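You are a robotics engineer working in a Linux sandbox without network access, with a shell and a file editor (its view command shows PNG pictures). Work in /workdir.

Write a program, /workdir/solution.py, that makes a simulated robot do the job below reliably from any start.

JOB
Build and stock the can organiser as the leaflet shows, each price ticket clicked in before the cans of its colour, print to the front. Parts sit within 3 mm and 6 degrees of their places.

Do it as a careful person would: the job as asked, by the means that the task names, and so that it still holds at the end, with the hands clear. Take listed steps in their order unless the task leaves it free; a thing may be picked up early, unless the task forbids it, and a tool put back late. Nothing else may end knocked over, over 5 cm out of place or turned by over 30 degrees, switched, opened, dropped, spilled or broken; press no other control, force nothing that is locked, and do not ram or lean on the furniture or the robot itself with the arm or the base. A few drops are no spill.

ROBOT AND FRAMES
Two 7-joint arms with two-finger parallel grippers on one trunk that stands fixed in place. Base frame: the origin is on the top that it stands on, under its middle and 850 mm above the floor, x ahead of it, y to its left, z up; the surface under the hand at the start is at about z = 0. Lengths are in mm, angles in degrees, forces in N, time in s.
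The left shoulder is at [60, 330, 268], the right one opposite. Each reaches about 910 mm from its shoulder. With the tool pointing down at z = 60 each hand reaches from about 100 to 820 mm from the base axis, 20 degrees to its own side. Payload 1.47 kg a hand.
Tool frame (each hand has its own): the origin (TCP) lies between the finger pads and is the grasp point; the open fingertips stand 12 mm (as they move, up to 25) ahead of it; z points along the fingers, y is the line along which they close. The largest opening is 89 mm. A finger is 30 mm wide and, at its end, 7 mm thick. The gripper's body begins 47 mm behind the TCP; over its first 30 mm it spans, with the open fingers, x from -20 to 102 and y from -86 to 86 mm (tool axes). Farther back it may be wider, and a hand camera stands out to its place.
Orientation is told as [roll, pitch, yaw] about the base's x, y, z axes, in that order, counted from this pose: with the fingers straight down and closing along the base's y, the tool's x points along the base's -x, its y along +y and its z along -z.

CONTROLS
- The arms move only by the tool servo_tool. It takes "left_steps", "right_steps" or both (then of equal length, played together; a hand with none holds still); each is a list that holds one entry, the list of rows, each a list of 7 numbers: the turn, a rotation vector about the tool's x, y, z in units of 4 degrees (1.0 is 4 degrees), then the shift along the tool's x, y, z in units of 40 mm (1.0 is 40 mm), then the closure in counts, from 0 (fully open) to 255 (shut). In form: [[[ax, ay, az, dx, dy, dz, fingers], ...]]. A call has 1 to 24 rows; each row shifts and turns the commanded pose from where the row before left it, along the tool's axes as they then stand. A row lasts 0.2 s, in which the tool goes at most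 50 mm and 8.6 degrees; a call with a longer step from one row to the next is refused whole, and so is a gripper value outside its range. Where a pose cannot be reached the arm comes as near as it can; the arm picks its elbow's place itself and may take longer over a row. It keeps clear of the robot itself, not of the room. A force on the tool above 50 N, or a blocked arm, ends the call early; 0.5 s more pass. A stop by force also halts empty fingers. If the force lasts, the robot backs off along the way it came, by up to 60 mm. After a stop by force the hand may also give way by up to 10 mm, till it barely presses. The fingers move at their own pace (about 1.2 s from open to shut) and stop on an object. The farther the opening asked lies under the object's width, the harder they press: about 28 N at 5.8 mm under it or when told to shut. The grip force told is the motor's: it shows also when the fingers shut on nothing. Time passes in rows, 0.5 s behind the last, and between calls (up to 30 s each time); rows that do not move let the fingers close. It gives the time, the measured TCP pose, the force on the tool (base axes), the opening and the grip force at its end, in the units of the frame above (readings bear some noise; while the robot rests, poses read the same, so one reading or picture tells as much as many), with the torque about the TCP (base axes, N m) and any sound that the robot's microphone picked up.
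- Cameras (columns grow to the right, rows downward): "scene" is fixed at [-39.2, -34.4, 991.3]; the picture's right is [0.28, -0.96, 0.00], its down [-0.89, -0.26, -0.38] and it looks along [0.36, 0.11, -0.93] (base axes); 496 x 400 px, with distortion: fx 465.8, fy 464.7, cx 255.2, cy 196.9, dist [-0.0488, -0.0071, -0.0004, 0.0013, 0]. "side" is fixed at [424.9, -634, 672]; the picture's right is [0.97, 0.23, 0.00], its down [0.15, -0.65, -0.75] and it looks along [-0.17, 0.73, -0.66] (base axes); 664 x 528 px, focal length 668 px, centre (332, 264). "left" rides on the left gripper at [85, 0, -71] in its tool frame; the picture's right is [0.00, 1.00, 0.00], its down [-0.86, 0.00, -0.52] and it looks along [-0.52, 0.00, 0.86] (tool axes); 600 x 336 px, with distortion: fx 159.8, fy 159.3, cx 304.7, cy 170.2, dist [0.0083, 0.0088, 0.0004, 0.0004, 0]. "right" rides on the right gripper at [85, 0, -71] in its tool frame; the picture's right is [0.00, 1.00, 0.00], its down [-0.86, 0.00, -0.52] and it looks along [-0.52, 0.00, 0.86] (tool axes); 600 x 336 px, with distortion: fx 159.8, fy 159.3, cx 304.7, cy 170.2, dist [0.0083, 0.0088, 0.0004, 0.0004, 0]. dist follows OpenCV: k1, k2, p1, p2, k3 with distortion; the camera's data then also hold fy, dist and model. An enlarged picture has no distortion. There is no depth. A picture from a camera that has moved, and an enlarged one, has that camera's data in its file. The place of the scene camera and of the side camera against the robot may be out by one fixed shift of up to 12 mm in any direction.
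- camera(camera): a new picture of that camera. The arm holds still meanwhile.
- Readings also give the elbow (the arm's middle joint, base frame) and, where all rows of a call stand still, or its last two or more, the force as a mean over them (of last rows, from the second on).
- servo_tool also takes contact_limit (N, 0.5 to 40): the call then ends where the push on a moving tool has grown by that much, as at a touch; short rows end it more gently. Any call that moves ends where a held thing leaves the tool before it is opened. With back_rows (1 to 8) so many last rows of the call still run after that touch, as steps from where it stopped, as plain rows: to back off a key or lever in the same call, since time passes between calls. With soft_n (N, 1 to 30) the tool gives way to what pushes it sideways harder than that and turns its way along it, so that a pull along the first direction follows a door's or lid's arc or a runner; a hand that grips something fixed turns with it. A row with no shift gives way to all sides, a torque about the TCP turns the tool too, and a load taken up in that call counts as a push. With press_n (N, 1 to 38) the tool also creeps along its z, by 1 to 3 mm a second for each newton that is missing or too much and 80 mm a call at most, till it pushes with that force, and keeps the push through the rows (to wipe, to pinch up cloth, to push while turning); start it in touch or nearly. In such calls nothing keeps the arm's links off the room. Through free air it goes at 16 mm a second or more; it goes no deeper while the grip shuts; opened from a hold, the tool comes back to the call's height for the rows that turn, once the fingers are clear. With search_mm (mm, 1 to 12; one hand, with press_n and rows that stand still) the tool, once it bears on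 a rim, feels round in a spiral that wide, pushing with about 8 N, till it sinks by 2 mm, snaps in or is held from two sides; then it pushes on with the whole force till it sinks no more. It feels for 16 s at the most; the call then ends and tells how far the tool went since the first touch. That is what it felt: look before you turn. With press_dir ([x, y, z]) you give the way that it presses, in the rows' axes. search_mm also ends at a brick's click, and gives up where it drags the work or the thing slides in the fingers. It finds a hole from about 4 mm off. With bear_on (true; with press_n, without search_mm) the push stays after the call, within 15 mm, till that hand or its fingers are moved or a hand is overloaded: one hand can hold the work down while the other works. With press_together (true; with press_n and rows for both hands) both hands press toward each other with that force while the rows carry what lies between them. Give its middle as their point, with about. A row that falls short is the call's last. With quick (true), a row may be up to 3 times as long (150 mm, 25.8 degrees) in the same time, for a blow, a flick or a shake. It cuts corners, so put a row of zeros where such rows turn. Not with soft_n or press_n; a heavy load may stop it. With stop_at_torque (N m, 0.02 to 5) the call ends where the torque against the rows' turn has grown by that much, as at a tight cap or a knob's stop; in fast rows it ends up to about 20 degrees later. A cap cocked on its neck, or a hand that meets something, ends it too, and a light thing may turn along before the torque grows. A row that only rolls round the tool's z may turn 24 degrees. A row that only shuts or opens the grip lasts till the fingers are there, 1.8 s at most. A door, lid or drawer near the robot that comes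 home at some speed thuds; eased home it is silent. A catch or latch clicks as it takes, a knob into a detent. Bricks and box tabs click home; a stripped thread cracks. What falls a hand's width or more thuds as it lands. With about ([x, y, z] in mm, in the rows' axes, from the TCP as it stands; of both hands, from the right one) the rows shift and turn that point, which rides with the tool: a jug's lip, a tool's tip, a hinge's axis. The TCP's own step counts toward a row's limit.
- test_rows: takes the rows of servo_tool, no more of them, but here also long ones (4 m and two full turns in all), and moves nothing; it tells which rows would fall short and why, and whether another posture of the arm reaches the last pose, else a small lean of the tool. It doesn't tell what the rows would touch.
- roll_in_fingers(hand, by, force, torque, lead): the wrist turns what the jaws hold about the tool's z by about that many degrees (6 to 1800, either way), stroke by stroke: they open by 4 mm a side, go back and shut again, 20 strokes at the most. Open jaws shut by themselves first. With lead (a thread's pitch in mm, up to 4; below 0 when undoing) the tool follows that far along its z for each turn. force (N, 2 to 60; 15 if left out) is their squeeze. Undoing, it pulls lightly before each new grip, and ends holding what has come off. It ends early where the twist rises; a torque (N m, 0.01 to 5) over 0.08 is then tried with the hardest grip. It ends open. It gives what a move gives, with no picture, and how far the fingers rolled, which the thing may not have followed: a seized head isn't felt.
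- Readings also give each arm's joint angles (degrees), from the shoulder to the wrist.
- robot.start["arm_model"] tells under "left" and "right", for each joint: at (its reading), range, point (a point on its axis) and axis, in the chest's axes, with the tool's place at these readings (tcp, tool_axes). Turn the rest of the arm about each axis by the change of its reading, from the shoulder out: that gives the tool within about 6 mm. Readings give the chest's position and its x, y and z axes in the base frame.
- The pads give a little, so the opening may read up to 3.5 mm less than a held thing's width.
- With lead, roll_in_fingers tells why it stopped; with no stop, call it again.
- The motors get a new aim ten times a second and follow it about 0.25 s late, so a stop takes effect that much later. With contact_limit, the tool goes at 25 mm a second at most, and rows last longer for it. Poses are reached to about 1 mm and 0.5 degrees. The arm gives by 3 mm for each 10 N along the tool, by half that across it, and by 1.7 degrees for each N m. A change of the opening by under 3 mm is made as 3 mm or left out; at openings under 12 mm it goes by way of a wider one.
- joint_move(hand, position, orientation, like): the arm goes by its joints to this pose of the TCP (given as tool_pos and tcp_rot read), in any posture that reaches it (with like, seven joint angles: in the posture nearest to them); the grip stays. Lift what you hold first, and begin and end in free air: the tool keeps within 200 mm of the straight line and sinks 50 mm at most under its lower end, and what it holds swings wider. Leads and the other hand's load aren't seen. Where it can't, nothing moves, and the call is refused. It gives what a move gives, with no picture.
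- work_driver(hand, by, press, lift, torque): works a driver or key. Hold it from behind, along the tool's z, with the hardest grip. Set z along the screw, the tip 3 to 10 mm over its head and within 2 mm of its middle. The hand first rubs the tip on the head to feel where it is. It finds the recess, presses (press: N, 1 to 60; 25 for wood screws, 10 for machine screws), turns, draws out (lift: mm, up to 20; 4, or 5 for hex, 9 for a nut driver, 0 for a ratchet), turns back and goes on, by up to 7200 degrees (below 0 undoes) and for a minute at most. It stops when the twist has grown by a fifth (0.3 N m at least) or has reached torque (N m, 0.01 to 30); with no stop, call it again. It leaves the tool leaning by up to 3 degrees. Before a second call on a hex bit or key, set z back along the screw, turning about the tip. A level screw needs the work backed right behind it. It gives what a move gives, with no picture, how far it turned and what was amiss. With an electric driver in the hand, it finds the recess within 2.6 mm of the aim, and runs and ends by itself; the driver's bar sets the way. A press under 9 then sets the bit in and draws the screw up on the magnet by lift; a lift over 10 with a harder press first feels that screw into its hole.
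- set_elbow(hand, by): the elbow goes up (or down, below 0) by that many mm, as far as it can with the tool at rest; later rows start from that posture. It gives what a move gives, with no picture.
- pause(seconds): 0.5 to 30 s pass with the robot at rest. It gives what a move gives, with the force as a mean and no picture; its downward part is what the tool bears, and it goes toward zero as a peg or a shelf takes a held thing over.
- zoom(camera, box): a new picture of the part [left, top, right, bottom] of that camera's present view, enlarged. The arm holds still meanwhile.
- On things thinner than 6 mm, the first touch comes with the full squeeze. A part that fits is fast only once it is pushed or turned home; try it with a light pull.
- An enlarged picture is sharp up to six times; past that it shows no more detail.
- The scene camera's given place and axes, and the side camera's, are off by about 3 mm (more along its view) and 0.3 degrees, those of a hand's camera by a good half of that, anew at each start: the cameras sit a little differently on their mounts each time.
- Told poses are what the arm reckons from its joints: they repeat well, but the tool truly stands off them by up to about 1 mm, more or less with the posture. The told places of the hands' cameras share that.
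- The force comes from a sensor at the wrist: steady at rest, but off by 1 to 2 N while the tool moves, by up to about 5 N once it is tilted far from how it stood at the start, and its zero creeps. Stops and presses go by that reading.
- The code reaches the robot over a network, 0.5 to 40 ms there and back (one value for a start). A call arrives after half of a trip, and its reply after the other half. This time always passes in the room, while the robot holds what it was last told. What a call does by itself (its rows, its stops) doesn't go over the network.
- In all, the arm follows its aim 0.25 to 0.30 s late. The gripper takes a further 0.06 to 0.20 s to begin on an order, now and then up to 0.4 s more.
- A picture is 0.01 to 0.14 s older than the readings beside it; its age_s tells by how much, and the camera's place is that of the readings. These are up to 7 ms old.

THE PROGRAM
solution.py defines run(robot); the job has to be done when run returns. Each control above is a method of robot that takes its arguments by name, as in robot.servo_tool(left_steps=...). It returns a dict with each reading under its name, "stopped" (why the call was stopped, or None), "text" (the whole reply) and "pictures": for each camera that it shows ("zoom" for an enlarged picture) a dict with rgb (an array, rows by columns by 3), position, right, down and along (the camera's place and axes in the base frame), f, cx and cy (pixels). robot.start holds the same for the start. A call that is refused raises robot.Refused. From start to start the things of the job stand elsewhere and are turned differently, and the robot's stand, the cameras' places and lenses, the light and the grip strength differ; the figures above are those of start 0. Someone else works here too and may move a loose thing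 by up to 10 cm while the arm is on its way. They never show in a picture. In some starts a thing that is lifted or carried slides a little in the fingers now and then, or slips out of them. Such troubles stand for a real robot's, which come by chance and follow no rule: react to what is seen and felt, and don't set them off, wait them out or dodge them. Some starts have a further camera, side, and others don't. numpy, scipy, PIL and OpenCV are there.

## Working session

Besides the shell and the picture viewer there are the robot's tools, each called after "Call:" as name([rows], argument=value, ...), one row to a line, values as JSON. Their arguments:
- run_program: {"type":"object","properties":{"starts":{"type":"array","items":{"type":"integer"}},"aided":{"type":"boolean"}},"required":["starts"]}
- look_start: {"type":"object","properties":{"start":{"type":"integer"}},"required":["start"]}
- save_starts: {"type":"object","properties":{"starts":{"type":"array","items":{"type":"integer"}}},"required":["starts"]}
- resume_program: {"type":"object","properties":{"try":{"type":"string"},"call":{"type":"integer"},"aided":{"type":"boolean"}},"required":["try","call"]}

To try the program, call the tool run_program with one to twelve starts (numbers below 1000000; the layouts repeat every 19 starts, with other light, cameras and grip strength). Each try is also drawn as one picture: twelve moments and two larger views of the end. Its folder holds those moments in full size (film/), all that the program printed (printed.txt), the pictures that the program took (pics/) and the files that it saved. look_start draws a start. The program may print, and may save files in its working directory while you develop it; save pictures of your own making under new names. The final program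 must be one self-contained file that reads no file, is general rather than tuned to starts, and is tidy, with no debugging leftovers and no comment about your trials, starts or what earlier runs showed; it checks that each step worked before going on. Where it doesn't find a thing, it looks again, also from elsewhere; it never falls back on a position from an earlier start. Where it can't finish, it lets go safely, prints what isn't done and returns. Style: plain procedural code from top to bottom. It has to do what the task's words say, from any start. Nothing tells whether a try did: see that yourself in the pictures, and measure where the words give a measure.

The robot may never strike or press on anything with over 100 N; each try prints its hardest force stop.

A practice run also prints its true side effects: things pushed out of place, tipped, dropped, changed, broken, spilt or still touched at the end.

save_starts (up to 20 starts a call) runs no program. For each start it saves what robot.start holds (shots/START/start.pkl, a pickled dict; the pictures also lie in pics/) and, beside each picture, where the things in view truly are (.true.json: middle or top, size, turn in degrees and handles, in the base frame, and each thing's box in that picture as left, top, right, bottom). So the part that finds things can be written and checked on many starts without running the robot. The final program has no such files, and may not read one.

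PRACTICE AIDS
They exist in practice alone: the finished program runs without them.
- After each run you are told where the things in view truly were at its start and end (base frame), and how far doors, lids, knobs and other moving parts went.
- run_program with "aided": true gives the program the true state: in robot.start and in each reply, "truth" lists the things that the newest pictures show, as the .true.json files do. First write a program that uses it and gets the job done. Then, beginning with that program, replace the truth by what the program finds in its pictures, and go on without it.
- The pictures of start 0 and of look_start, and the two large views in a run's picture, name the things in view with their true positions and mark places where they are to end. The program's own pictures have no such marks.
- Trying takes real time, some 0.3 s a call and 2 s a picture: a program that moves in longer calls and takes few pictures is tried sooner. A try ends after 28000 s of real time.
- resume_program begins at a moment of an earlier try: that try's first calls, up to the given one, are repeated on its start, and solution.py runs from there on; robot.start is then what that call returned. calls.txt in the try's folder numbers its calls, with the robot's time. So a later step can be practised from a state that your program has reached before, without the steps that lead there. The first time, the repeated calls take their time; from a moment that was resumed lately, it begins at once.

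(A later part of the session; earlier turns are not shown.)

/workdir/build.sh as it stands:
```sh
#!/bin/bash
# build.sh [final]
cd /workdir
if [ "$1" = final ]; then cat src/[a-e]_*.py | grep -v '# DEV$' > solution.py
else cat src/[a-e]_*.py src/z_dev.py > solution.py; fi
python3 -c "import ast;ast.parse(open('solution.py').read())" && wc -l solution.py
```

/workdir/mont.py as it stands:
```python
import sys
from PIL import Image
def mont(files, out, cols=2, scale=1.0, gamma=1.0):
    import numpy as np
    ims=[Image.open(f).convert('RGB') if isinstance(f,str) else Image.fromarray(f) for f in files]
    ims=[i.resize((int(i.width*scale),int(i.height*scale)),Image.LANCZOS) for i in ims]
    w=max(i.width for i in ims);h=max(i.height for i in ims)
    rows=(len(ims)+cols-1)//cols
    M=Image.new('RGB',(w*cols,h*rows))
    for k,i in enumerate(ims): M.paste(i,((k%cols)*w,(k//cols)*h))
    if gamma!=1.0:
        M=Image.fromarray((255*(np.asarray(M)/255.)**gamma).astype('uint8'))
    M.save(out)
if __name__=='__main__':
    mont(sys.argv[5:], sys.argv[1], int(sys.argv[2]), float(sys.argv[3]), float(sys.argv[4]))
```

```bash
cd /workdir && cat src/c_move.py src/d_see.py
```

```text
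# ---------------------------------------------------------------------------------------------
# Moving

def call(cell, control, **arguments):
    """Use one of the robot's controls and keep its readings."""
    reply = getattr(cell.robot, control)(**arguments)
    cell.readings.update(reply)
    cell.heard += [sound for sound in ("snap", "thud") if sound in str(reply.get("heard"))]
    return reply


def reading(cell, hand, name):
    return np.array(cell.readings[f"{hand}_{name}"], float)


def joints_of(cell, hand):
    return reading(cell, hand, "joint angles")


def tool_pose(cell, hand):
    return shift(*reading(cell, hand, "tool_pos")) @ turn("xyz", reading(cell, hand, "tcp_rot")) @ DOWN


def counts_for(gap):
    return int(np.clip(round((FULL_GAP - gap) / GAP_PER_COUNT), 0, SHUT))


def servo_rows(cell, hand, rows, **options):
    """Play rows of turn and shift with the fingers as last ordered. Returns why they were stopped."""
    rows = [[*map(float, row), cell.counts[hand]] for row in rows]
    for first in range(0, len(rows), 24):
        reply = call(cell, "servo_tool", **{f"{hand}_steps": [rows[first:first + 24]]}, **options)
        if reply["stopped"]:
            cell.aim[hand] = tool_pose(cell, hand)
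            return reply["stopped"]
    return None


def servo(cell, hand, *legs, **options):
    """Move in straight lines. Each leg is a pose and the length of a row on the way to it."""
    rows = []
    for goal, stride in legs:
        step = inverse(cell.aim[hand]) @ goal
        twist = Rotation.from_matrix(step[:3, :3]).as_rotvec()
        distance, angle = apart(cell.aim[hand], goal)
        count = int(np.ceil(max(distance / stride, angle / 8, 1)))
        for i in range(count):
            along = Rotation.from_rotvec(-twist * i / count).apply(step[:3, 3])
            rows.append(np.r_[np.degrees(twist) / 4, along / 40] / count)
        cell.aim[hand] = goal
    return servo_rows(cell, hand, rows, **options)


def set_fingers(cell, hand, gap):
    if cell.counts[hand] != counts_for(gap):
        cell.counts[hand] = counts_for(gap)
        servo_rows(cell, hand, [np.zeros(6)])


def travel(cell, hand, goal):
    """Bring an arm to a posture on a way that is clear. Returns why it was stopped."""
    corners = route(cell, hand, joints_of(cell, hand), goal)
    if corners is None:
        log(cell, "NO WAY", hand, joints_of(cell, hand), goal)  # DEV
        return "no clear way"
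    # Only on short moves does the arm surely keep to the straight line between two postures.
    stops = [joints_of(cell, hand)]
    for corner in corners:
        places = link_frames(hand, np.linspace(stops[-1], corner, 9))[:, 7, :3, 3]
        length = np.linalg.norm(np.diff(places, axis=0), axis=1).sum()
        count = int(max(length / 230, np.abs(corner - stops[-1])[:6].max() / 50)) + 1
        stops += list(np.linspace(stops[-1], corner, count + 1)[1:])
    for joints in stops[1:]:
        pose = link_frames(hand, joints)[0, 7]
        angles = Rotation.from_matrix((pose @ DOWN)[:3, :3]).as_euler("xyz", degrees=True)
        try:
            reply = call(cell, "joint_move", hand=hand, position=pose[:3, 3].tolist(),
                         orientation=angles.tolist(), like=joints.tolist())
        except cell.robot.Refused as refusal:
            log(cell, "REFUSED", hand, joints, str(refusal)[:200])  # DEV
            return str(refusal)
        cell.aim[hand] = tool_pose(cell, hand) if reply["stopped"] else pose
        if reply["stopped"]:
            return reply["stopped"]
    return None


def take_turn(cell, hand):
    """Make room for this arm by sending the other one to its rest."""
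    if np.abs(joints_of(cell, other(hand)) - cell.rest[other(hand)]).max() > 5:
        stopped = travel(cell, other(hand), cell.rest[other(hand)])
        if stopped:
            raise RuntimeError(f"the {other(hand)} arm cannot get out of the way: {stopped}")
        cell.rest[other(hand)] = joints_of(cell, other(hand))
    cell.active = hand


def hover(cell, hand, poses):
    """Bring a hand to the one of these poses that is easiest to take. Returns whether it did."""
    take_turn(cell, hand)
    blocks = obstacles(cell)
    idle = arm_as_balls(cell, other(hand), joints_of(cell, other(hand)))
    options = []
    for pose in poses:
        if tool_gaps(blocks, pose[None], tool_balls(FULL_GAP)).min() > 10:
            joints, cost = stances(blocks, hand, idle, pose, 0)
            options += zip(cost + travel_time(joints_of(cell, hand), joints), joints)
    options.sort(key=lambda option: option[0])
    return any(travel(cell, hand, joints) is None for _, joints in options[:3])


# ---------------------------------------------------------------------------------------------
# Seeing

LEVEL = (9, 9, 0, 0, 0, 9)


def camera_pose(picture):
    pose = shift(*picture["position"])
    pose[:3, :3] = np.transpose([picture["right"], picture["down"], picture["along"]])
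    return pose


def as_view(picture, correction):
    """A picture with its colour cast and exposure evened out, and the camera that took it."""
    image = picture["rgb"].astype(np.float32)
    pixels = image.reshape(-1, 3)[::7] + 1
    cast = np.median(pixels / pixels.mean(1, keepdims=True), 0)
    image = image / cast
    return SimpleNamespace(image=(image / np.median(pixels.mean(1))).astype(np.float32),
                           pose=camera_pose(picture) @ correction, f=picture["f"],
                           centre=np.array([picture["cx"], picture["cy"]]), covers=[])


def project(view, points):
    seen = transform(inverse(view.pose), points)
    return seen[..., :2] / np.maximum(seen[..., 2:], 1e-3) * view.f + view.centre


def sample(image, pixels):
    """The image's values at these places (rows by columns by 2), NaN outside of it."""
    pixels = np.clip(pixels, -99, 9999).astype(np.float32)
    return cv2.remap(image, pixels[..., 0], pixels[..., 1], cv2.INTER_LINEAR,
                     borderMode=cv2.BORDER_CONSTANT, borderValue=(np.nan,) * 3)


def hidden(view, points):
    """Which points have something known between them and the camera."""
    covered = np.zeros(len(points), bool)
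    for item in view.covers:
        size = item.half + (item.radius, item.radius, 0)
        start = transform(item.inward, points)
        way = transform(item.inward, [view.pose[:3, 3]]) - start + 1e-9
        a, b = (-size - start) / way, (size - start) / way
        enter, leave = np.minimum(a, b).max(1), np.maximum(a, b).min(1)
        if item.radius > 0:
            pace = np.linalg.norm(way[:, :2], axis=1)
            nearest = -(start * way)[:, :2].sum(1) / pace ** 2
            miss = np.linalg.norm((start + nearest[:, None] * way)[:, :2], axis=1)
            chord = np.sqrt(np.maximum(item.radius ** 2 - miss ** 2, 0)) / pace
            enter, leave = np.maximum(enter, nearest - chord), np.minimum(leave, nearest + chord)
        covered |= (np.maximum(enter, 0.01) < leave) & (enter < 1)
    return covered


def edge_points(corners, colour, spacing):
    """Points along a closed outline: each row holds the place, the direction, and the colour inside."""
    rows = []
    for a, b in zip(corners, np.roll(corners, -1, 0)):
        length = np.linalg.norm(b - a)
        count = int(max(length / spacing, 3))
        for share in (np.arange(count) + 1) / (count + 1):
            rows.append([*(a + share * (b - a)), *((b - a) / length), *TINTS[colour]])
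    return np.array(rows)


def silhouette(view, pose, corners, colour, spacing):
    """Edge points round a convex body as this view shows it, in the body's frame."""
    pixels = project(view, transform(pose, corners)).astype(np.float32)
    hull = cv2.convexHull(pixels, clockwise=False, returnPoints=False)[:, 0]
    return edge_points(corners[hull], colour, spacing)


def rectangle(width, depth, z=0.0):
    """Corners in the order that the edge points of an outline seen from above need."""
    return np.array([(-1, -1, 0), (-1, 1, 0), (1, 1, 0), (1, -1, 0)]) * (width / 2, depth / 2, 0) + (0, 0, z)


def facing(view, pose):
    """How squarely the camera faces the front of a part, from -1 (its back) to 1."""
    sight = transform(inverse(pose), [view.pose[:3, 3]])[0]
    return -sight[1] / np.linalg.norm(sight)


def part_edges(view, pose, kind, colour):
    width, thickness, height = SIZES[kind]
    if kind == "can":
        angles = -np.radians(np.arange(0, 360, 7.5))
        across, along = np.c_[np.cos(angles), np.sin(angles)], np.c_[np.sin(angles), -np.cos(angles)]
        return np.c_[across * RIM_RADIUS, np.full(48, height), along, np.zeros(48),
                     np.tile(TINTS["white"], (48, 1))]
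    cut = CORNER_CUTS[kind]
    corners = np.r_[rectangle(width, thickness), rectangle(width, thickness, height - cut),
                    rectangle(width - 2 * cut, thickness, height)]
    outline = silhouette(view, pose, corners, colour, 4)
    if kind == "ticket" and facing(view, pose) > 0.15:
        label = [(side * LABEL[0] / 2, -thickness / 2, LABEL[top]) for side, top in ((-1, 1), (-1, 2), (1, 2), (1, 1))]
        return np.r_[outline, edge_points(np.array(label), "white", 3)]
    return outline


def base_edges(view, pose, slots):
    body = np.r_[rectangle(*BASE_SIZE[:2]), rectangle(*BASE_SIZE[:2], -BASE_SIZE[2])]
    rows = [edge_points(transform(slot, rectangle(*SLOT_SIZE)), "black", 5) for slot in slots]
    return np.concatenate([silhouette(view, pose, body, "black", 10)] + rows)


def measure_edges(view, pose, edges, reach):
    """Find each edge point in the picture, up to so many mm from where the pose puts it.

    Returns the points that are in view, their normals in the picture, where they were found
    along these normals, and how distinct they are.
    """
    points = transform(pose, edges[:, :3])
    pixels = project(view, points)
    along = project(view, transform(pose, edges[:, :3] + edges[:, 3:6])) - pixels
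    along /= np.linalg.norm(along, axis=1, keepdims=True) + 1e-9
    normals = along[:, ::-1] * (1, -1)
    scale = view.f / np.linalg.norm(points - view.pose[:3, 3], axis=1).mean()
    span = max(reach * scale, 2.0)
    offsets = np.arange(-np.ceil(span) - 2, np.ceil(span) + 2.1, 0.5)
    lines = pixels[:, None] + offsets[:, None] * normals[:, None]
    colours = sum(sample(view.image, lines + side * along[:, None]) for side in (-1, 0, 1)) / 3
    profile = (colours * edges[:, None, 6:]).sum(2)
    usable = np.isfinite(profile).all(1) & ~hidden(view, points)
    if not usable.any():
        return edges[:0, :3], normals[:0], offsets[:0], offsets[:0]
    profile, brightness = profile[usable], colours[usable].mean(2)
    fall = cv2.GaussianBlur(profile[:, :-4] - profile[:, 4:], (5, 1), 1)
    offsets, rows = offsets[2:-2], np.arange(len(fall))
    best = np.argmax((fall * (1 - 0.5 * (offsets / offsets[-1]) ** 2))[:, 1:-1], 1) + 1
    before, peak, after = fall[rows, best - 1], fall[rows, best], fall[rows, best + 1]
    fine = np.clip(0.5 * (before - after) / np.minimum(before - 2 * peak + after, -1e-6), -1, 1)
    found = (pixels * normals).sum(1)[usable] + offsets[best] + 0.5 * fine
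    contrast = peak / (brightness[rows, best + 2] + 0.15)
    return edges[usable, :3], normals[usable], found, np.clip((contrast - 0.04) / 0.12, 0, 1)


def edge_errors(view, pose, measured):
    points, normals, found, _ = measured
    return (project(view, transform(pose, points)) * normals).sum(1) - found


def fit_pose(view, pose, edges_of, doubt=LEVEL, reaches=(5, 2.5, 1.2)):
    """Shift and turn a pose until the edges lie on those in the picture.

    The doubt says how far the pose may be out along and about each of its own axes.
    Returns the pose and the share of the edge points in view that agree with it.
    """
    scale = view.f / np.linalg.norm(pose[:3, 3] - view.pose[:3, 3])
    values, fitted = np.zeros(7), pose
    for reach in reaches:
        measured = measure_edges(view, fitted, edges_of(fitted), reach)
        if measured[3].sum() < 8:
            return pose, 0.0

        def residuals(trial):
            # The last unknown is how much blur and glare make the outline swell.
            errors = edge_errors(view, pose @ nudge(trial[:6] * doubt), measured) / scale + 0.3 * trial[6]
            return np.r_[np.arcsinh(errors * 8 / reach) * reach / 8 * measured[3], 0.7 * trial]

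        values = least_squares(residuals, values).x
        fitted = pose @ nudge(values[:6] * doubt)
    close = np.abs(edge_errors(view, fitted, measured)) < max(0.7 * scale, 0.8)
    return fitted, np.mean(close & (measured[3] > 0.2))


def camera_correction(views, base, slots):
    """How a camera sits on its mount, from views of the base between which the hand has turned."""
    values = np.zeros(12)
    told = [view.pose for view in views]
    for reach in (6, 3, 1.2):
        pose = base @ nudge(values[6:])
        measured = [measure_edges(view, pose, base_edges(view, pose, slots), reach) for view in views]

        def residuals(trial):
            errors = [trial * (0.3, 0.3, 0.3, 3, 3, 3, 0, 0, 3, 3, 3, 0)]
            for view, start, some in zip(views, told, measured):
                view.pose = start @ nudge(trial[:6])
                errors.append(edge_errors(view, base @ nudge(trial[6:]), some) * some[3])
            return np.concatenate(errors)

        values = least_squares(residuals, values, loss="soft_l1", f_scale=reach / 4).x
    return nudge(values[:6])


def carried(pose, edges):
    return np.c_[transform(pose, edges[:, :3]), edges[:, 3:6] @ pose[:3, :3].T, edges[:, 6:]]


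def top_edges(kind, colour):
    """Edge points round the top face of a plate or ticket."""
    width, thickness, height = SIZES[kind]
    return edge_points(rectangle(width - 2 * CORNER_CUTS[kind], thickness, height), colour, 3)


def rim_edges(radii):
    angles = np.radians(np.arange(0, 360, 3))
    across, along = np.c_[np.cos(angles), np.sin(angles), 0 * angles], np.c_[np.sin(angles), -np.cos(angles), 0 * angles]
    return np.concatenate([np.c_[across * radius + (0, 0, SIZES["can"][2]), along, np.tile(TINTS["white"], (120, 1))]
                           for radius in radii])


def search(view, edges, middle, radius, yaws=(0,), count=1, grain=2.0, lines=False):
    """The upright poses round a middle at which these level edges match the picture best, with scores.

    With lines, it does not matter which side of an edge is the brighter one.
    """
    def directions(x, y):
        return np.stack([x * x - y * y, 2 * x * y] if lines else [x, y], -1)

    extent = int(np.linalg.norm(edges[:, :2], axis=1).max() / grain) + 2
    span = int(radius / grain)
    grid = np.arange(-span - extent, span + extent + 1) * grain
    plane = np.dstack([*np.meshgrid(grid, grid), np.zeros((len(grid),) * 2)]) + middle
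    blur = max(0.3 * grain * view.f / np.linalg.norm(view.pose[:3, 3] - middle), 0.7)
    smooth = cv2.GaussianBlur(view.image, (0, 0), blur)
    layers = []
    for level in np.unique(edges[:, [2, 6, 7, 8]], axis=0):
        colours = sample(smooth, project(view, plane + (0, 0, level[0])))
        tint = (colours @ level[1:]).astype(np.float32)
        x, y = cv2.Sobel(tint, -1, 1, 0) / 4, cv2.Sobel(tint, -1, 0, 1) / 4
        size = np.hypot(x, y) + (0.04 + 0.1 * colours.mean(2)) * (0.25 if lines else 1)
        slope = np.nan_to_num(directions(x / size, y / size))
        layers.append((slope, edges[(edges[:, [2, 6, 7, 8]] == level).all(1)]))
    scores = np.zeros((len(yaws), 2 * span + 1, 2 * span + 1), np.float32)
    for score, yaw in zip(scores, yaws):
        for slope, some in layers:
            some = carried(turn("z", yaw), some)
            columns, rows = np.round(some[:, :2].T / grain).astype(int) + extent
            stencil = np.zeros((2 * extent + 1, 2 * extent + 1, 2), np.float32)
            np.add.at(stencil, (rows, columns), directions(some[:, 4], -some[:, 3]))
            score += cv2.matchTemplate(slope, stencil, cv2.TM_CCORR) / len(edges)
    best, found = scores.max(0), []
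    for _ in range(count):
        row, column = np.unravel_index(np.argmax(best), best.shape)
        place = middle + grain * np.array([column - span, row - span, 0])
        found.append((upright(*place, yaws[np.argmax(scores[:, row, column])]), best[row, column]))
        best[max(row - 12, 0):row + 13, max(column - 12, 0):column + 13] = -1
    return found


def lid_edges():
    """The lines of a can's rim, and those of its tab."""
    tab = edge_points(rectangle(*LID_TAB[:2], SIZES["can"][2]) + (0, LID_TAB[2], 0), "white", 0.1)
    return rim_edges(np.arange(19.6, 22.1, 0.4)), tab


def fit_can(view, pose, reach=6):
    """Find a standing can by its lid, whose tab also tells how it is turned. Returns pose and score."""
    rim, tab = lid_edges()
    (pose, _), = search(view, rim, pose[:3, 3], reach, grain=0.4, lines=True)
    (pose, _), = search(view, np.r_[rim, tab], pose[:3, 3], 3, np.arange(0, 360, 4), grain=0.6, lines=True)
    yaws = yaw_of(pose) + np.arange(-4, 5)
    return search(view, np.r_[rim, tab], pose[:3, 3], 1.3, yaws, grain=0.3, lines=True)[0]


def surface_colours(view, pose, points, normals):
    """The colours at those points of a body's surface that face the camera."""
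    world = transform(pose, points)
    sight = view.pose[:3, 3] - world
    facing = (sight * (normals @ pose[:3, :3].T)).sum(1) > 0.12 * np.linalg.norm(sight, axis=1)
    colours = sample(view.image, project(view, world)[None])[0]
    return colours[facing & np.isfinite(colours).all(1) & ~hidden(view, world)]


def can_colour(view, pose):
    """The colour of a can's shoulder and side, or None if it is none of the three."""
    rings = ((25.3, 103, 0.5), (26.5, 97, 0), (26.5, 88, 0), (26.5, 78, 0), (26.5, 68, 0))
    rows = np.array([(r * np.cos(a), r * np.sin(a), z, np.cos(a), np.sin(a), up)
                     for r, z, up in rings for a in np.radians(np.arange(0, 360, 6))])
    colours = surface_colours(view, pose, rows[:, :3], rows[:, 3:])
    if len(colours) < 15:
        return None
    warmth = (colours[:, 0] - colours[:, 2]) / (colours.sum(1) + 0.3)
    low, high = np.percentile(warmth, (30, 70))
    view.note = (round(low, 2), round(high, 2), round(np.percentile(colours.mean(1), 30), 2), len(colours))  # DEV
    if high > 0.12:
        return "orange"
    if low < -0.08:
        return "blue"
    return "black" if np.percentile(colours.mean(1), 30) < 0.6 else None


def ticket_colour(view, pose):
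    top = np.array([(x, y, SIZES["ticket"][2]) for x in range(-18, 19, 2) for y in (-1, 0, 1)])
    colours = surface_colours(view, pose, top, np.tile((0, 0, 1), (len(top), 1)))
    if len(colours) < 15:
        return None
    warmth = np.median((colours[:, 0] - colours[:, 2]) / (colours.sum(1) + 0.3))
    view.note = (warmth, np.median(colours))  # DEV
    return "orange" if warmth > 0.12 else "blue" if warmth < -0.1 else "black"


def shows_print(view, pose):
    """Whether the face of a ticket that the camera sees bears the white price label."""
    side = -np.sign(facing(view, pose))
    points = np.array([(x, 4 * side, z) for x in range(-18, 19, 2) for z in range(8, 25, 2)])
    top = np.array([(x, 0, SIZES["ticket"][2]) for x in range(-18, 19, 2)])
    face = surface_colours(view, pose, points, np.tile((0, side, 0), (len(points), 1)))
    edge = surface_colours(view, pose, top, np.tile((0, 0, 1), (len(top), 1)))
    if len(face) < 30 or len(edge) < 5 or abs(facing(view, pose)) < 0.15:
        return None
    view.note = (np.percentile(face.min(1), 70), np.median(edge.min(1)))  # DEV
    return np.percentile(face.min(1), 70) > 1.5 * np.median(edge.min(1))


def look(cell, camera, pose=None, size=None):
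    """An enlarged view that takes in a box standing on a pose, or else all that the camera sees."""
    lens = cell.robot.start["pictures"][camera]
    frame = np.array(lens["rgb"].shape[1::-1])
    low, high = np.zeros(2), frame
    if camera in HANDS:
        call(cell, "pause", seconds=0.5)
    if pose is not None:
        mount = tool_pose(cell, camera) @ cell.mounts[camera] if camera in HANDS else camera_pose(lens)
        sight = SimpleNamespace(pose=mount, f=lens["f"], centre=(lens["cx"], lens["cy"]))
        corners = transform(pose, np.r_[rectangle(*size[:2]), rectangle(*size)])
        pixels = np.clip(project(sight, corners), 0, frame)
        half = max(np.max(np.ptp(pixels, axis=0) / frame), 0.17) * frame / 2
        middle = np.clip((pixels.min(0) + pixels.max(0)) / 2, half, frame - half)
        low, high = middle - half, middle + half
    reply = call(cell, "zoom", camera=camera, box=[int(value) for value in (*low, *high)])
    view = as_view(reply["pictures"]["zoom"], cell.corrections.get(camera, np.eye(4)))
    view.calibrated = camera in cell.corrections
    for hand, held in cell.held.items():
        tool, gap = tool_pose(cell, hand), reading(cell, hand, "finger_gap")
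        view.covers += [block(tool @ shift(0, side * (gap / 2 + 8), -50), (30, 15, 50 + fingertip(gap)))
                        for side in (-1, 1)] + [block(tool @ shift(z=-200), (44, 120, 160))]
        if held:
            held.part.pose = tool @ held.in_hand
    view.covers += [part_block(part, -3 if part.kind == "can" else -1) for part in cell.parts]
    return view


def group_edges(view, pose, members):
    """Edge points of several parts, each given with its pose in the frame of the group."""
    return np.concatenate([np.zeros((0, 9))] + [
        carried(local, part_edges(view, pose @ local, part.kind, part.colour)) for part, local in members])


def empty_slots(cell):
    taken = [part.step for part in cell.parts]
    return [seat_pose(np.eye(4), step) @ shift(tab)
            for step, (kind, *_) in enumerate(LEAFLET) if step not in taken for tab in TABS[kind]]


def fit_base(cell, view, pose, reaches=(5, 2.5, 1.2)):
    """Fit the base, with the plates that stand in it."""
    members = [(part, seat_pose(np.eye(4), part.step)) for part in cell.parts
               if part.step is not None and part.kind != "can"]

    def edges_of(trial):
        return np.r_[base_edges(view, trial, empty_slots(cell)), group_edges(view, trial, members)]

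    level = upright(*pose[:2, 3], BASE_SIZE[2], yaw_of(pose))
    pose, _ = fit_pose(view, level, edges_of, reaches=reaches[:2])
    # Until a camera has been calibrated, it may be out along its line of sight.
    pose, share = fit_pose(view, pose, edges_of, (9, 9, 0 if view.calibrated else 1.5, 0, 0, 9), reaches[1:])
    return upright(*pose[:2, 3], BASE_SIZE[2], yaw_of(pose)), share


def fit_parts(view, pose, parts, doubt=LEVEL, reaches=(5, 2.5, 1.2)):
    """Fit parts that keep their places to each other. Returns the move that does it, and the share."""
    members = [(part, inverse(pose) @ part.pose) for part in parts]
    fitted, share = fit_pose(view, pose, lambda trial: group_edges(view, trial, members), doubt, reaches)
    return fitted @ inverse(pose), share
```

```bash
cd /workdir && cat src/e_job.py src/z_dev.py
```

```text
# ---------------------------------------------------------------------------------------------
# Finding the things

def new_part(kind, colour, pose):
    return SimpleNamespace(kind=kind, colour=colour, pose=pose, step=None)


def move_base(cell, pose):
    """Note a new pose of the base, and of all that stands in it."""
    for part in cell.parts:
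        if part.step is not None:
            part.pose = pose @ inverse(cell.base) @ part.pose
    cell.base = pose


def views_over(cell, point, size, height=330):
    """Views from above of a place, one after the other, each from elsewhere."""
    for hand in sorted(HANDS, key=lambda name: np.linalg.norm(point - SHOULDERS[name])):
        for yaws in ((0, 30, -30), (180, 150, -150), (90, -90)):
            poses = [upright(*point[:2], height, yaw) @ shift(x) @ DOWN for yaw in yaws for x in (30, 0, 70)]
            if hover(cell, hand, poses):
                yield hand, look(cell, hand, shift(*point), size)


def find_rack(cell):
    """Find the rack with the plates. It also tells where the furniture stands."""
    slots = [(kind, colour, upright(x, y, 0, yaw)) for kind, colour, x, y, yaw in RACK_SLOTS]
    edges = np.concatenate([carried(slot, top_edges(kind, colour)) for kind, colour, slot in slots])
    middle = np.array([330, 380, CARRIER_TOP])
    for camera, size in (("right", (420, 600, 60)), ("left", (420, 600, 60)), ("scene", (420, 600, 60))):
        view = look(cell, camera, shift(*middle), size)
        for pose, score in search(view, edges, middle, 200, np.arange(-12, 13, 2), 2):
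            parts = [new_part(kind, colour, pose @ slot) for kind, colour, slot in slots]
            view.covers += [part_block(part, -1) for part in parts]
            move, share = fit_parts(view, pose, parts)
            del view.covers[-len(parts):]
            log(cell, "rack", camera, move @ pose, score, share)  # DEV
            if share > 0.5:
                cell.parts += [new_part(part.kind, part.colour, move @ part.pose) for part in parts]
                cell.anchor = (move @ pose)[:3, 3] * (1, 1, 0)
                return
    raise RuntimeError("the rack with the plates was not found")


def spot_base(cell, view, middle, radius):
    """Look for the base in one view, however it is turned. Returns whether it was there."""
    slots = [edge_points(transform(slot, rectangle(*SLOT_SIZE)), "black", 4) for slot in empty_slots(cell)]
    tops = [carried(seat_pose(np.eye(4), part.step), top_edges(part.kind, part.colour))
            for part in cell.parts if part.step is not None]
    edges = np.concatenate([edge_points(rectangle(*BASE_SIZE[:2]), "black", 8)] + slots + tops)
    fits = [fit_base(cell, view, pose) for pose, _ in search(view, edges, middle, radius, np.arange(0, 360, 2), 3)]
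    pose, share = max(fits, key=lambda fit: fit[1])
    log(cell, "base spotted", pose, [fit[1] for fit in fits])  # DEV
    if share > 0.55:
        move_base(cell, pose)
    return share > 0.55


def find_base(cell):
    middle = cell.anchor + (-20, -250, 0) if cell.base is None else cell.base[:3, 3] * (1, 1, 0)
    middle, size = middle + (0, 0, BASE_SIZE[2]), (400, 400, 0)
    if not spot_base(cell, look(cell, cell.active, shift(*middle), size), middle, 150):
        if not any(spot_base(cell, view, middle, 170) for _, view in views_over(cell, middle, size)):
            raise RuntimeError("the base was not found")


def calibrate(cell, hand):
    """Learn how a hand's camera sits on its mount, from two views of the base."""
    views, yaws = [], np.arange(0, 360, 30)
    for _ in range(4):
        x, y = cell.base[:2, 3]
        if not hover(cell, hand, [upright(x, y, 200, yaw) @ shift(out) @ DOWN for yaw in yaws for out in (20, -20)]):
            break
        view = look(cell, hand, cell.base, (*BASE_SIZE[:2], 0))
        pose, share = fit_base(cell, view, cell.base, (9, 3, 1.2))
        log(cell, "calibration view", hand, pose, share)  # DEV
        if share < 0.6 or views and apart(pose, cell.base)[0] > 8:
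            views = []
            find_base(cell)
            continue
        move_base(cell, pose)
        views.append(view)
        if len(views) == 2:
            cell.corrections[hand] = camera_correction(views, cell.base, empty_slots(cell))
            log(cell, "correction", cell.corrections[hand][:3, 3], apart(np.eye(4), cell.corrections[hand])[1])  # DEV
            return
        now = yaw_of(tool_pose(cell, hand) @ DOWN)
        yaws = [yaw for yaw in range(0, 360, 30) if abs(wrapped(yaw - now)) > 110]


def missing(cell, kind):
    """The colours of the parts of a kind whose whereabouts are not known."""
    colours = [step[1] for step in LEAFLET if step[0] == kind]
    for part in cell.parts:
        if part.kind == kind:
            colours.remove(part.colour)
    return colours


def confirm(cell, hand, part):
    """Zoom in on a place where a can or ticket seems to stand, and note it if one does."""
    width, _, height = SIZES[part.kind]
    ball = transform(part.pose, [(0, 0, height)])[None], np.array([10])
    if gaps(obstacles(cell), *ball).min() < -5:
        return
    view = look(cell, hand, part.pose, (width + 20, width + 20, height))
    if part.kind == "can":
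        part.pose, score = fit_can(view, part.pose)
        found, colour = score > 0.26, can_colour(view, part.pose)
    else:
        move, score = fit_parts(view, part.pose, [part])
        part.pose = move @ part.pose
        found, colour = score > 0.55, ticket_colour(view, part.pose)
    log(cell, "  confirm", part.kind, part.colour, part.pose, score, colour, getattr(view, "note", None))  # DEV
    if found and colour in missing(cell, part.kind) and part.colour in (colour, None):
        cell.parts.append(new_part(part.kind, colour, part.pose))


def find_stock(cell):
    """Find the cans and tickets whose whereabouts are not known."""
    middle = cell.anchor + (-10, -514, CARRIER_TOP)
    for hand, view in views_over(cell, middle + (0, 0, 50), (270, 270, 0)):
        for pose, score in search(view, rim_edges((20, 21.5)), middle, 220, count=10, grain=1.5, lines=True):
            if missing(cell, "can") and score > 0.3:
                confirm(cell, hand, new_part("can", None, pose))
        for colour in ("orange", "blue", "black"):
            if colour not in missing(cell, "ticket"):
                continue
            in_row = [part.pose @ shift(side * TICKET_PITCH) for part in cell.parts for side in (1, -1)
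                      if part.kind == "ticket" and part.step is None and colour == "black"]
            spotted = search(view, top_edges("ticket", colour), middle - (95, 0, 0), 130, np.arange(-180, 0, 4), 3)
            for pose in in_row + [pose for pose, _ in spotted]:
                if colour in missing(cell, "ticket"):
                    confirm(cell, hand, new_part("ticket", colour, pose))
        if len(cell.parts) == len(LEAFLET):
            return
    raise RuntimeError("not all cans and tickets were found")


def survey(cell):
    raised = cell.aim["right"].copy()
    raised[[0, 2], 3] = 380, 370
    servo(cell, "right", (raised, 45))
    find_rack(cell)
    cell.rest = {hand: rest_posture(cell, hand) for hand in HANDS}
    find_base(cell)
    calibrate(cell, "right")
    find_stock(cell)
    calibrate(cell, "left")


# ---------------------------------------------------------------------------------------------
# Handling one part

def holds(cell, hand, kind):
    return abs(reading(cell, hand, "finger_gap") - grip_width(kind)) < (2.5 if grip_width(kind) < 9 else 5)


def come_down(cell, hand, goal, clear, beyond):
    """Come straight down to a pose, feeling the way at the end.

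    Returns how far above it that ended, or None if the arm could not follow.
    """
    height = max(cell.aim[hand][2, 3] - goal[2, 3], clear)
    stopped = servo(cell, hand, (shift(z=height) @ goal, 20), (shift(z=clear) @ goal, 35))
    log(cell, "   off", tool_pose(cell, hand)[:3, 3] - cell.aim[hand][:3, 3], verbose=True)  # DEV
    if not stopped:
        stopped = servo(cell, hand, (shift(z=-beyond) @ goal, 4), contact_limit=7)
    if not stopped and apart(tool_pose(cell, hand), cell.aim[hand])[0] > 3 + beyond:
        log(cell, "FELL SHORT", tool_pose(cell, hand), cell.aim[hand])  # DEV
        return None
    return tool_pose(cell, hand)[2, 3] - goal[2, 3]


def rise(cell, hand, height):
    start = cell.aim[hand]
    return servo(cell, hand, (shift(z=14) @ start, 7), (shift(z=height) @ start, 35))


def press_down(cell, hand, rows, **options):
    down = tool_pose(cell, hand)[:3, :3].T @ (0, 0, -1)
    stopped = servo_rows(cell, hand, np.zeros((rows, 6)), press_dir=down.tolist(), **options)
    cell.aim[hand] = tool_pose(cell, hand)
    log(cell, "   pressed", options, cell.aim[hand][:3, 3], reading(cell, hand, "contact_force"), cell.heard)  # DEV
    return stopped or ""


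def measure_part(view, part):
    """Where a view shows a part that stands about where it should, or None."""
    if part.kind == "can":
        pose, score = fit_can(view, part.pose)
        view.share = score  # DEV
        return pose if score > 0.26 else None
    move, share = fit_parts(view, part.pose, [part], (9, 9, 0, 2, 0, 9))
    view.share = share  # DEV
    return move @ part.pose if share > 0.55 else None


def see_part(cell, hand, part):
    """Measure a loose part afresh from above. Returns whether it is still about where it was."""
    width, _, height = SIZES[part.kind]
    view = look(cell, hand, part.pose, (width + 40, 150 if "stop" in part.kind else 90, height))
    if part.kind not in ("can", "ticket"):
        group = [item for item in cell.parts if item.step is None and item.kind not in ("can", "ticket")]
        move, share = fit_parts(view, part.pose, group)
        for item in group if share > 0.5 else []:
            item.pose = move @ item.pose
    pose = measure_part(view, part)
    log(cell, "  seen", pose, view.share, pose is not None and apart(pose, part.pose), truth(cell, part, pose))  # DEV
    if pose is None:
        return False
    part.pose = upright(*pose[:3, 3], yaw_of(pose))
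    if part.kind == "can":
        log(cell, "  colour", can_colour(view, part.pose), view.note, verbose=True)  # DEV
    if part.kind == "ticket":
        if shows_print(view, part.pose) not in (facing(view, part.pose) > 0, None):
            part.pose = part.pose @ turn("z", 180)
            log(cell, "PRINT FLIPPED")  # DEV
        log(cell, "  print", shows_print(view, part.pose), getattr(view, "note", None), verbose=True)  # DEV
    return True


def see_base(cell, hand):
    """Measure the base afresh from above. Returns whether it is still about where it was."""
    view = look(cell, hand, cell.base, (*BASE_SIZE[:2], 60))
    pose, share = fit_base(cell, view, cell.base)
    log(cell, "  base", pose, "moved", apart(pose, cell.base), share, verbose=share > 0.6)  # DEV
    if share > 0.45:
        move_base(cell, pose)
    return share > 0.45


def see_load(cell, hand):
    """Measure how the held part sits in the fingers."""
    held, tool = cell.held[hand], tool_pose(cell, hand)
    width, thickness, height = SIZES[held.part.kind]
    look(cell, hand, tool @ held.in_hand @ shift(z=-15), (width + 20, thickness + 20, height + 25))
    log(cell, "  load", truth(cell, held.part))  # DEV


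def lose(cell, hand, part):
    """Look for a part that is not where it should be."""
    log(cell, "LOST", part.kind, part.colour, part.pose, cell.heard)  # DEV
    for i, (_, view) in zip(range(3), views_over(cell, part.pose[:3, 3], (220, 220, 60), 260)):  # DEV
        log(cell, "  lost view", truth(cell, part))  # DEV
    if part.kind not in ("can", "ticket"):
        raise RuntimeError("a plate is lost")
    cell.parts = [item for item in cell.parts if item is not part]
    find_stock(cell)


def grip(cell, plan):
    """Take hold of a part. Returns whether the fingers have it."""
    hand, part = plan.hand, plan.part
    take_turn(cell, hand)
    set_fingers(cell, hand, open_gap(part.kind))
    if travel(cell, hand, plan.posture):
        cell.failed[hand].append(plan.posture)
        return False
    before, over = part.pose, cell.aim[hand]
    if not see_part(cell, hand, part):
        lose(cell, hand, part)
        return False
    if part.kind == "can":
        plan.grasp = turn("z", yaw_of(before) - yaw_of(part.pose)) @ plan.grasp
    elif apart(before, part.pose)[1] > 15:
        return False
    above = come_down(cell, hand, part.pose @ plan.grasp, 36, 0)
    if above is None:
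        cell.failed[hand].append(plan.posture)
    elif above < 3:
        set_fingers(cell, hand, 0)
        log(cell, "  grip", reading(cell, hand, "finger_gap"), reading(cell, hand, "contact_force"), verbose=True)  # DEV
        if holds(cell, hand, part.kind):
            cell.held[hand] = SimpleNamespace(part=part, in_hand=inverse(plan.grasp))
            return True
    log(cell, "GRIP FAILED", tool_pose(cell, hand), reading(cell, hand, "finger_gap"))  # DEV
    set_fingers(cell, hand, open_gap(part.kind))
    rise(cell, hand, over[2, 3] - cell.aim[hand][2, 3])
    return False


def let_go(cell, hand):
    """Take the weight off the hand, open it, and rise."""
    part = cell.held[hand].part
    if reading(cell, hand, "contact_force")[2] > 1.5:
        eased = cell.aim[hand].copy()
        eased[2, 3] = tool_pose(cell, hand)[2, 3] + 0.5
        servo(cell, hand, (eased, 5))
    log(cell, "  let go", reading(cell, hand, "contact_force"), verbose=True)  # DEV
    set_fingers(cell, hand, release_gap(part.kind))
    cell.held[hand] = None
    rise(cell, hand, carry_height(cell, part))


def is_caught(cell, hand):
    """Feel whether the tabs of the held part are in their slots: there they cannot be moved aside."""
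    held, start = cell.held[hand], cell.aim[hand].copy()
    aside = (start @ held.in_hand)[:3, 0 if held.part.kind == "divider" else 1] * (7, 7, 0)
    start[2, 3] = tool_pose(cell, hand)[2, 3] + 2.5
    servo(cell, hand, (start, 5))
    caught = servo(cell, hand, (shift(*aside) @ start, 1), contact_limit=4) is not None
    log(cell, "  caught", caught, tool_pose(cell, hand)[:3, 3] - start[:3, 3], reading(cell, hand, "contact_force"))  # DEV
    servo(cell, hand, (start, 5), (shift(z=-2.5) @ start, 3))
    return caught


def find_slot(cell, hand, goal):
    """Bring the tabs of the held part into their slots, feeling for them if need be."""
    kind = cell.held[hand].part.kind
    along = goal[:3, :3] @ (1, 0, 0) * (1, 1, 0)
    for offset in (0, 5, -5, 10, -10):
        aim = shift(*along * offset / np.linalg.norm(along)) @ goal
        above = come_down(cell, hand, aim, TAB_DEPTH + SAG + 8, 12)
        log(cell, "  down", above, offset, reading(cell, hand, "contact_force"), cell.heard)  # DEV
        if above is None or not holds(cell, hand, kind):
            return False
        # A part that stops too high either stands on the rim or has slid down in the fingers.
        if above > 2.5 and (above < 7.5 or is_caught(cell, hand)):
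            press_down(cell, hand, 3, press_n=10)
        elif above > 2.5 and "sank" not in press_down(cell, hand, 2, press_n=12, search_mm=4):
            if "snap" not in cell.heard and not is_caught(cell, hand):
                servo(cell, hand, (shift(z=8) @ cell.aim[hand], 4), (shift(z=TAB_DEPTH + SAG + 8) @ aim, 7))
                continue
        return True
    return False


def insert(cell, hand, seat, click):
    """Lower the held part into its place. Returns whether it went home."""
    kind = cell.held[hand].part.kind
    goal = seat @ inverse(cell.held[hand].in_hand)
    cell.heard = []
    if kind == "can":
        above = come_down(cell, hand, goal, 90, 12)
        log(cell, "  down", above, reading(cell, hand, "contact_force"), cell.heard)  # DEV
        return above is not None and above < 25 and holds(cell, hand, kind)
    if not find_slot(cell, hand, goal):
        return False
    for force in (14, 22, 32) if click else ():
        if "snap" not in cell.heard:
            press_down(cell, hand, 5, press_n=force)
    log(cell, "  seated", tool_pose(cell, hand)[:3, 3] - goal[:3, 3], cell.heard, verbose=True)  # DEV
    return not click or "snap" in cell.heard


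def deliver(cell, hand, step, stopover):
    """Carry the held part to its seat, or to a stopover, and put it in. Returns whether it is there."""
    part = cell.held[hand].part
    for _ in range(4):
        plan = plan_delivery(cell, hand, seat_pose(cell.base, step) if stopover is None else stopover)
        if plan is None:
            raise RuntimeError("no delivery")
        take_turn(cell, hand)
        stopped = travel(cell, hand, plan[1])
        if not holds(cell, hand, part.kind):
            return False
        if stopped:
            cell.failed[hand].append(plan[1])
            continue
        if stopover is None and not see_base(cell, hand):
            find_base(cell)
            continue
        see_load(cell, hand)
        over = cell.aim[hand]
        seat = (seat_pose(cell.base, step) if stopover is None else stopover) @ turn("z", plan[0])
        if insert(cell, hand, seat, click=part.kind == "ticket" and stopover is None):
            part.pose, part.step = seat, step if stopover is None else None
            let_go(cell, hand)
            return True
        see_load(cell, hand)  # DEV
        rise(cell, hand, over[2, 3] - cell.aim[hand][2, 3])
    raise RuntimeError("the part does not go in")


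def sits_well(cell, hand, part):
    """Measure a part that has been put in. If it is off its place, it counts as loose again."""
    width, _, height = SIZES[part.kind]
    view = look(cell, hand, part.pose, (width + 20, 60, height))
    pose = measure_part(view, part)
    error = pose is not None and inverse(seat_pose(cell.base, part.step)) @ pose
    log(cell, "  check", error, pose is not None and np.degrees(error[1, 2]), view.share, truth(cell, part))  # DEV
    if pose is None:
        log(cell, "CHECK FAILED")  # DEV
    elif np.linalg.norm(error[:2, 3]) > (2 if part.kind == "can" else 3):
        log(cell, "OFF ITS PLACE")  # DEV
        part.pose, part.step = pose, None
    return part.step is not None


def make_room(cell):
    """Slide the base, by the foot of a plate in it, to where the hands can reach all of its places."""
    handles = [part for part in cell.parts if part.step is not None and part.kind in ("tall stop", "divider")]
    goal = cell.base[0, 3] + (best_slide(cell) if handles else 0)
    # The best handle is pulled square to its face, on a line through the middle of the base.
    handles.sort(key=lambda part: abs(part.pose[1, 3] - cell.base[1, 3]) + 100 * abs(part.pose[0, 0]))
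    for handle in handles[:2] * 2:
        slide = goal - cell.base[0, 3]
        deeper = SIZES[handle.kind][2] - 47
        plan = abs(slide) > 5 and plan_transfer(cell, handle, shift(slide) @ handle.pose, deeper)
        if plan and grip(cell, plan):
            hand, start = plan.hand, tool_pose(cell, plan.hand)
            servo(cell, hand, (shift(slide + 4 * np.sign(slide)) @ cell.aim[hand], 2), contact_limit=38)
            log(cell, "  slid", tool_pose(cell, hand)[:3, 3] - start[:3, 3], reading(cell, hand, "contact_force"))  # DEV
            servo(cell, hand, (shift(-4 * np.sign(slide)) @ cell.aim[hand], 2))
            move_base(cell, shift(*(tool_pose(cell, hand) - start)[:2, 3]) @ cell.base)
            let_go(cell, hand)
            if not see_base(cell, hand):
                find_base(cell)


def do_step(cell, step):
    for _ in range(7):
        plan = plan_step(cell, step)
        if LEAFLET[step][0] not in ("can", "ticket") and (not plan or plan.cost > 22):
            make_room(cell)
            plan = plan_step(cell, step)
        if not plan:
            raise RuntimeError("no plan")
        part = plan.part
        log(cell, step, part.kind, part.colour, plan.hand, "lean", plan.lean, "cost", plan.cost, plan.stopover)  # DEV
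        if not grip(cell, plan):
            continue
        origin = part.pose
        cell.vacated.append((part.kind, origin))
        rise(cell, plan.hand, carry_height(cell, part))
        if holds(cell, plan.hand, part.kind) and deliver(cell, plan.hand, step, plan.stopover):
            if plan.stopover is None and sits_well(cell, plan.hand, part):
                return
        else:
            log(cell, "SLIPPED OUT", cell.heard)  # DEV
            cell.held[plan.hand], part.pose = None, origin
    raise RuntimeError("the step failed")


def run(robot):
    cell = SimpleNamespace(robot=robot, readings=dict(robot.start), heard=[], parts=[], base=None, anchor=None,
                           margins=MARGINS[0], active="right", corrections={}, vacated=[], failed={hand: [] for hand in HANDS},
                           held=dict.fromkeys(HANDS), counts=dict.fromkeys(HANDS, 0))
    cell.aim = {hand: tool_pose(cell, hand) for hand in HANDS}
    cell.mounts = {hand: inverse(cell.aim[hand]) @ camera_pose(robot.start["pictures"][hand]) for hand in HANDS}
    try:
        survey(cell)
        for step in range(len(LEAFLET)):
            if step == [kind for kind, *_ in LEAFLET].index("can"):
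                make_room(cell)
            do_step(cell, step)
        take_turn(cell, other(cell.active))
    except RuntimeError as trouble:
        print("Not done:", trouble)
    log(cell, "end", _time.time() - _T0)  # DEV


import time as _time
_T0 = _time.time()
def _fmt(x):
    if isinstance(x, np.ndarray) and x.shape == (4, 4):
        return "<%.1f %.1f %.1f|%.1f>" % (*x[:3, 3], yaw_of(x))
    if isinstance(x, np.ndarray) and x.ndim == 0: x = float(x)
    if isinstance(x, (np.ndarray, list, tuple)):
        return "(" + " ".join(_fmt(v) for v in x) + ")"
    if isinstance(x, (float, np.floating)):
        return ("%.2f" if abs(x) < 1 else "%.1f") % x
    return str(x)
def log(cell, *items, verbose=False):
    with open("log.txt", "a") as f:
        f.write("%4.0f #%d v%d %s%s\n" % (cell.readings["t"], _N[0], len(_V) - 1, "~" if verbose else "", " ".join(_fmt(x) for x in items)))
def heard(cell):
    return {k: v for k, v in cell.readings.items() if "sound" in k or "heard" in k}
def truth(cell, part, pose=None):
    things = cell.readings.get("truth")
    if not things: return ""
    things = things["things"] if isinstance(things, dict) else things
    c = transform(part.pose if pose is None else pose, [(0, 0, (SIZES[part.kind][2] - (0 if part.kind == "can" else TAB_DEPTH)) / 2)])[0]
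    t = min(things, key=lambda t: np.linalg.norm(t["centre"] - c))
    d = np.round(t["centre"] - c, 1)
    if np.linalg.norm(d) > 45: return ""
    return "true d%s yaw %d tilt %s" % (_fmt(d), (t["yaw"] - yaw_of(part.pose if pose is None else pose) + 90) % 180 - 90, t.get("tilt"))
_N = [0]
_call = call
def call(cell, control, **arguments):
    reply = _call(cell, control, **arguments)
    _N[0] += 1
    with open("replies.txt", "a") as f:
        f.write("#%d %s %s\n%s\n" % (_N[0], control, str(arguments)[:300], reply["text"][:1500]))
    if reply["stopped"] and ("contact_limit" not in arguments or "held" in reply["stopped"]): log(cell, "STOP", control, reply["stopped"][:110], verbose="it sank" in reply["stopped"])
    if reply.get("heard") not in (None, "snap"): log(cell, "HEARD", reply["heard"])
    return reply
import pickle as _pickle, copy as _copy, sys as _sys
_V = []
_look = look
def look(cell, camera, pose=None, size=None):
    view = _look(cell, camera, pose, size)
    state = _copy.deepcopy({k: v for k, v in vars(cell).items() if k not in ("robot", "readings")})
    state["readings"] = {k: v for k, v in cell.readings.items() if k != "pictures"}
    _V.append(dict(state=state, camera=camera, why=_sys._getframe(1).f_code.co_name, covers=list(view.covers)))
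    with open("views.pkl", "ab") as f: _pickle.dump(_V[-1], f)
    return view
```

```bash
cd /workdir && ls runs | tail -30; grep -h "caught" runs/02*/log.txt | head -30; echo; grep -h "  down" runs/020*/log.txt | awk '{print $5}' | sort -n | awk '{printf "%s ", $1}'; echo; cat dev/sum.py; cat dev/rp.py; cat dev/v_l.py
```

```text
009_start0
009_start12
009_start18
009_start4
010_start12
010_start4
011_start12
011_start4
012_start4
013_start4
014_start0
015_start0
016_start0
017_start21
017_start31
017_start37
017_start4
018_start0
019_start0
020_start38
020_start39
020_start40
020_start41
020_start42
020_start47
020_start50
020_start51
021_start38
021_start41
021_start51
 507 #332 v27   caught True (1.2 -0.50 -0.40) (0.10 0.40 -0.20)
 566 #362 v24   caught True (2.4 -0.50 0.30) (0.20 -0.50 -0.70)
 663 #428 v25   caught False (6.2 -0.70 -0.70) (-0.10 0.20 -0.70)
 684 #432 v25   caught True (1.2 -1.3 -2.5) (-0.20 0.70 2.3)

-1.7 -1.6 -1.5 -1.5 -1.4 -1.4 -1.3 -1.2 -1.2 -1.1 -0.99 -0.98 -0.90 -0.87 -0.74 -0.72 -0.72 -0.48 -0.46 -0.44 -0.43 -0.41 -0.39 -0.39 -0.38 -0.32 -0.32 -0.28 -0.27 -0.25 -0.19 -0.19 -0.18 -0.17 -0.16 -0.11 -0.10 -0.10 -0.09 -0.07 -0.01 -0.00 0.02 0.06 0.13 0.13 0.13 0.16 0.16 0.19 0.22 0.55 0.58 0.58 0.59 0.60 0.66 0.69 0.80 0.81 0.81 0.89 1.0 1.4 1.5 1.6 1.6 1.9 1.9 1.9 1.9 2.2 2.2 2.3 2.3 2.3 2.4 2.5 2.6 2.8 3.1 3.2 3.4 3.9 3.9 4.0 4.4 4.5 4.6 5.6 7.2 8.6 10.0 10.5 12.2 14.6 15.2 16.8 
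import sys,glob,re
for d in sorted(glob.glob(f'/workdir/runs/{sys.argv[1]}_*'),key=lambda d:int(d.split('start')[1])):
    L=open(d+'/log.txt').read().splitlines()
    pr=open(d+'/printed.txt').read().strip()[-300:] if glob.glob(d+'/printed.txt') else ''
    s=int(d.split('start')[1]); print('==',s,'layout',s%19,L[-1].strip(),pr)
    step=''
    for l in L:
        m=re.match(r' *\d+ #\d+ v\d+ (\d+ \w.*?) lean',l)
        if m: step=m.group(1)
        bad=re.search(r'[A-Z]{4}|slid ',l) and '~' not in l
        m=re.search(r'  down (\S+)',l)
        if m and (m.group(1)=='None' or abs(float(m.group(1)))>4): bad=True
        m=re.search(r'load true d\((\S+) (\S+) (\S+)\) yaw (\S+) tilt (\S+)',l)
        if m and 'ticket' not in step and len(sys.argv)>2 and (max(abs(float(m.group(i))) for i in (1,2,3))>3.6 or abs(float(m.group(5)))>3): bad=True
        m=re.search(r'moved \((\S+) ',l)
        if m and float(m.group(1))>6: bad=True
        if bad: print('  ',step,'|',re.sub(' +',' ',l)[:190])
import sys,json,glob,pickle,time,os
import numpy as np
sys.path.insert(0,'/workdir')
exec(''.join(open(f).read() for f in sorted(glob.glob('/workdir/src/[a-e]_*.py'))))
_d=open('/workdir/src/z_dev.py').read()
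exec(_d[:_d.index('def log(')]+_d[_d.index('def heard('):_d.index('_N = [0]')])
QUIET=[False]
def log(cell,*items,verbose=False):
    if not QUIET[0]: print(' '.join(_fmt(x) for x in items))
from dev.u import load,SH
from mont import mont
np.set_printoptions(suppress=True,precision=2,linewidth=200)
def files(run): return sorted(glob.glob(f'/workdir/runs/{run}/pics/*_zoom.png'),key=lambda f:int(os.path.basename(f).split('_')[0]))
def records(run):
    out=[]
    with open(f'/workdir/runs/{run}/views.pkl','rb') as f:
        while True:
            try: out.append(pickle.load(f))
            except EOFError: return out
def V(f,corr=np.eye(4)):
    p=load(f); v=as_view(p,corr); v.rgb=p['rgb']; v.calibrated=not np.allclose(corr,np.eye(4)); return v
def replay(run,k,recs=None):
    r=(recs or records(run))[k]; cell=SimpleNamespace(**r['state'])
    v=V(files(run)[k],cell.corrections.get(r['camera'],np.eye(4))); v.covers=list(r['covers']); v.why=r['why']; v.camera=r['camera']
    return cell,v
def draw(view,items,zoom=1,gamma=.7):
    im=cv2.resize((255*(view.rgb/255.)**gamma).astype('u1'),None,fx=zoom,fy=zoom,interpolation=cv2.INTER_CUBIC)
    for pts,col in items:
        for u,v in project(view,pts):
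            if abs(u)<5000 and abs(v)<5000: cv2.circle(im,(int(((u+.5)*zoom-.5)*16),int(((v+.5)*zoom-.5)*16)),12,col,-1,cv2.LINE_AA,4)
    return im
def outline(view,part): return transform(part.pose,part_edges(view,part.pose,part.kind,part.colour)[:,:3])
def things(cell):
    t=cell.readings.get('truth') or []
    return t['things'] if isinstance(t,dict) else t
def recal(run,R):
    out={}
    for h in HANDS:
        ks=[k for k,r in enumerate(R) if r['why']=='calibrate' and r['camera']==h][-2:]
        cv=[replay(run,k,R) for k in ks]; cell=cv[-1][0]
        pose,_=fit_base(cell,cv[-1][1],cell.base,(9,3,1.2))
        out[h]=camera_correction([v for _,v in cv],upright(*pose[:2,3],18,yaw_of(pose)),empty_slots(cell))
    return out
def replay2(run,k,R,corr):
    cell,v=replay(run,k,R)
    if v.camera in corr: v.pose=v.pose@inverse(cell.corrections.get(v.camera,np.eye(4)))@corr[v.camera]
    return cell,v
exec(open('/workdir/dev/rp.py').read())
from PIL import Image
ims=[]
for a in sys.argv[2:]:
    run,k=a.split(':'); ims.append(draw(V(files(run)[int(k)]),[],1,.7))
n=int(sys.argv[1]); ims=[cv2.resize(i,(440,246)) for i in ims]; ims+=[ims[0]*0]*(-len(ims)%n)
Image.fromarray(np.vstack([np.hstack(ims[j:j+n]) for j in range(0,len(ims),n)])).save('v/a.png')
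```

```bash
cd /workdir && ./build.sh
```

```text
1561 solution.py
```

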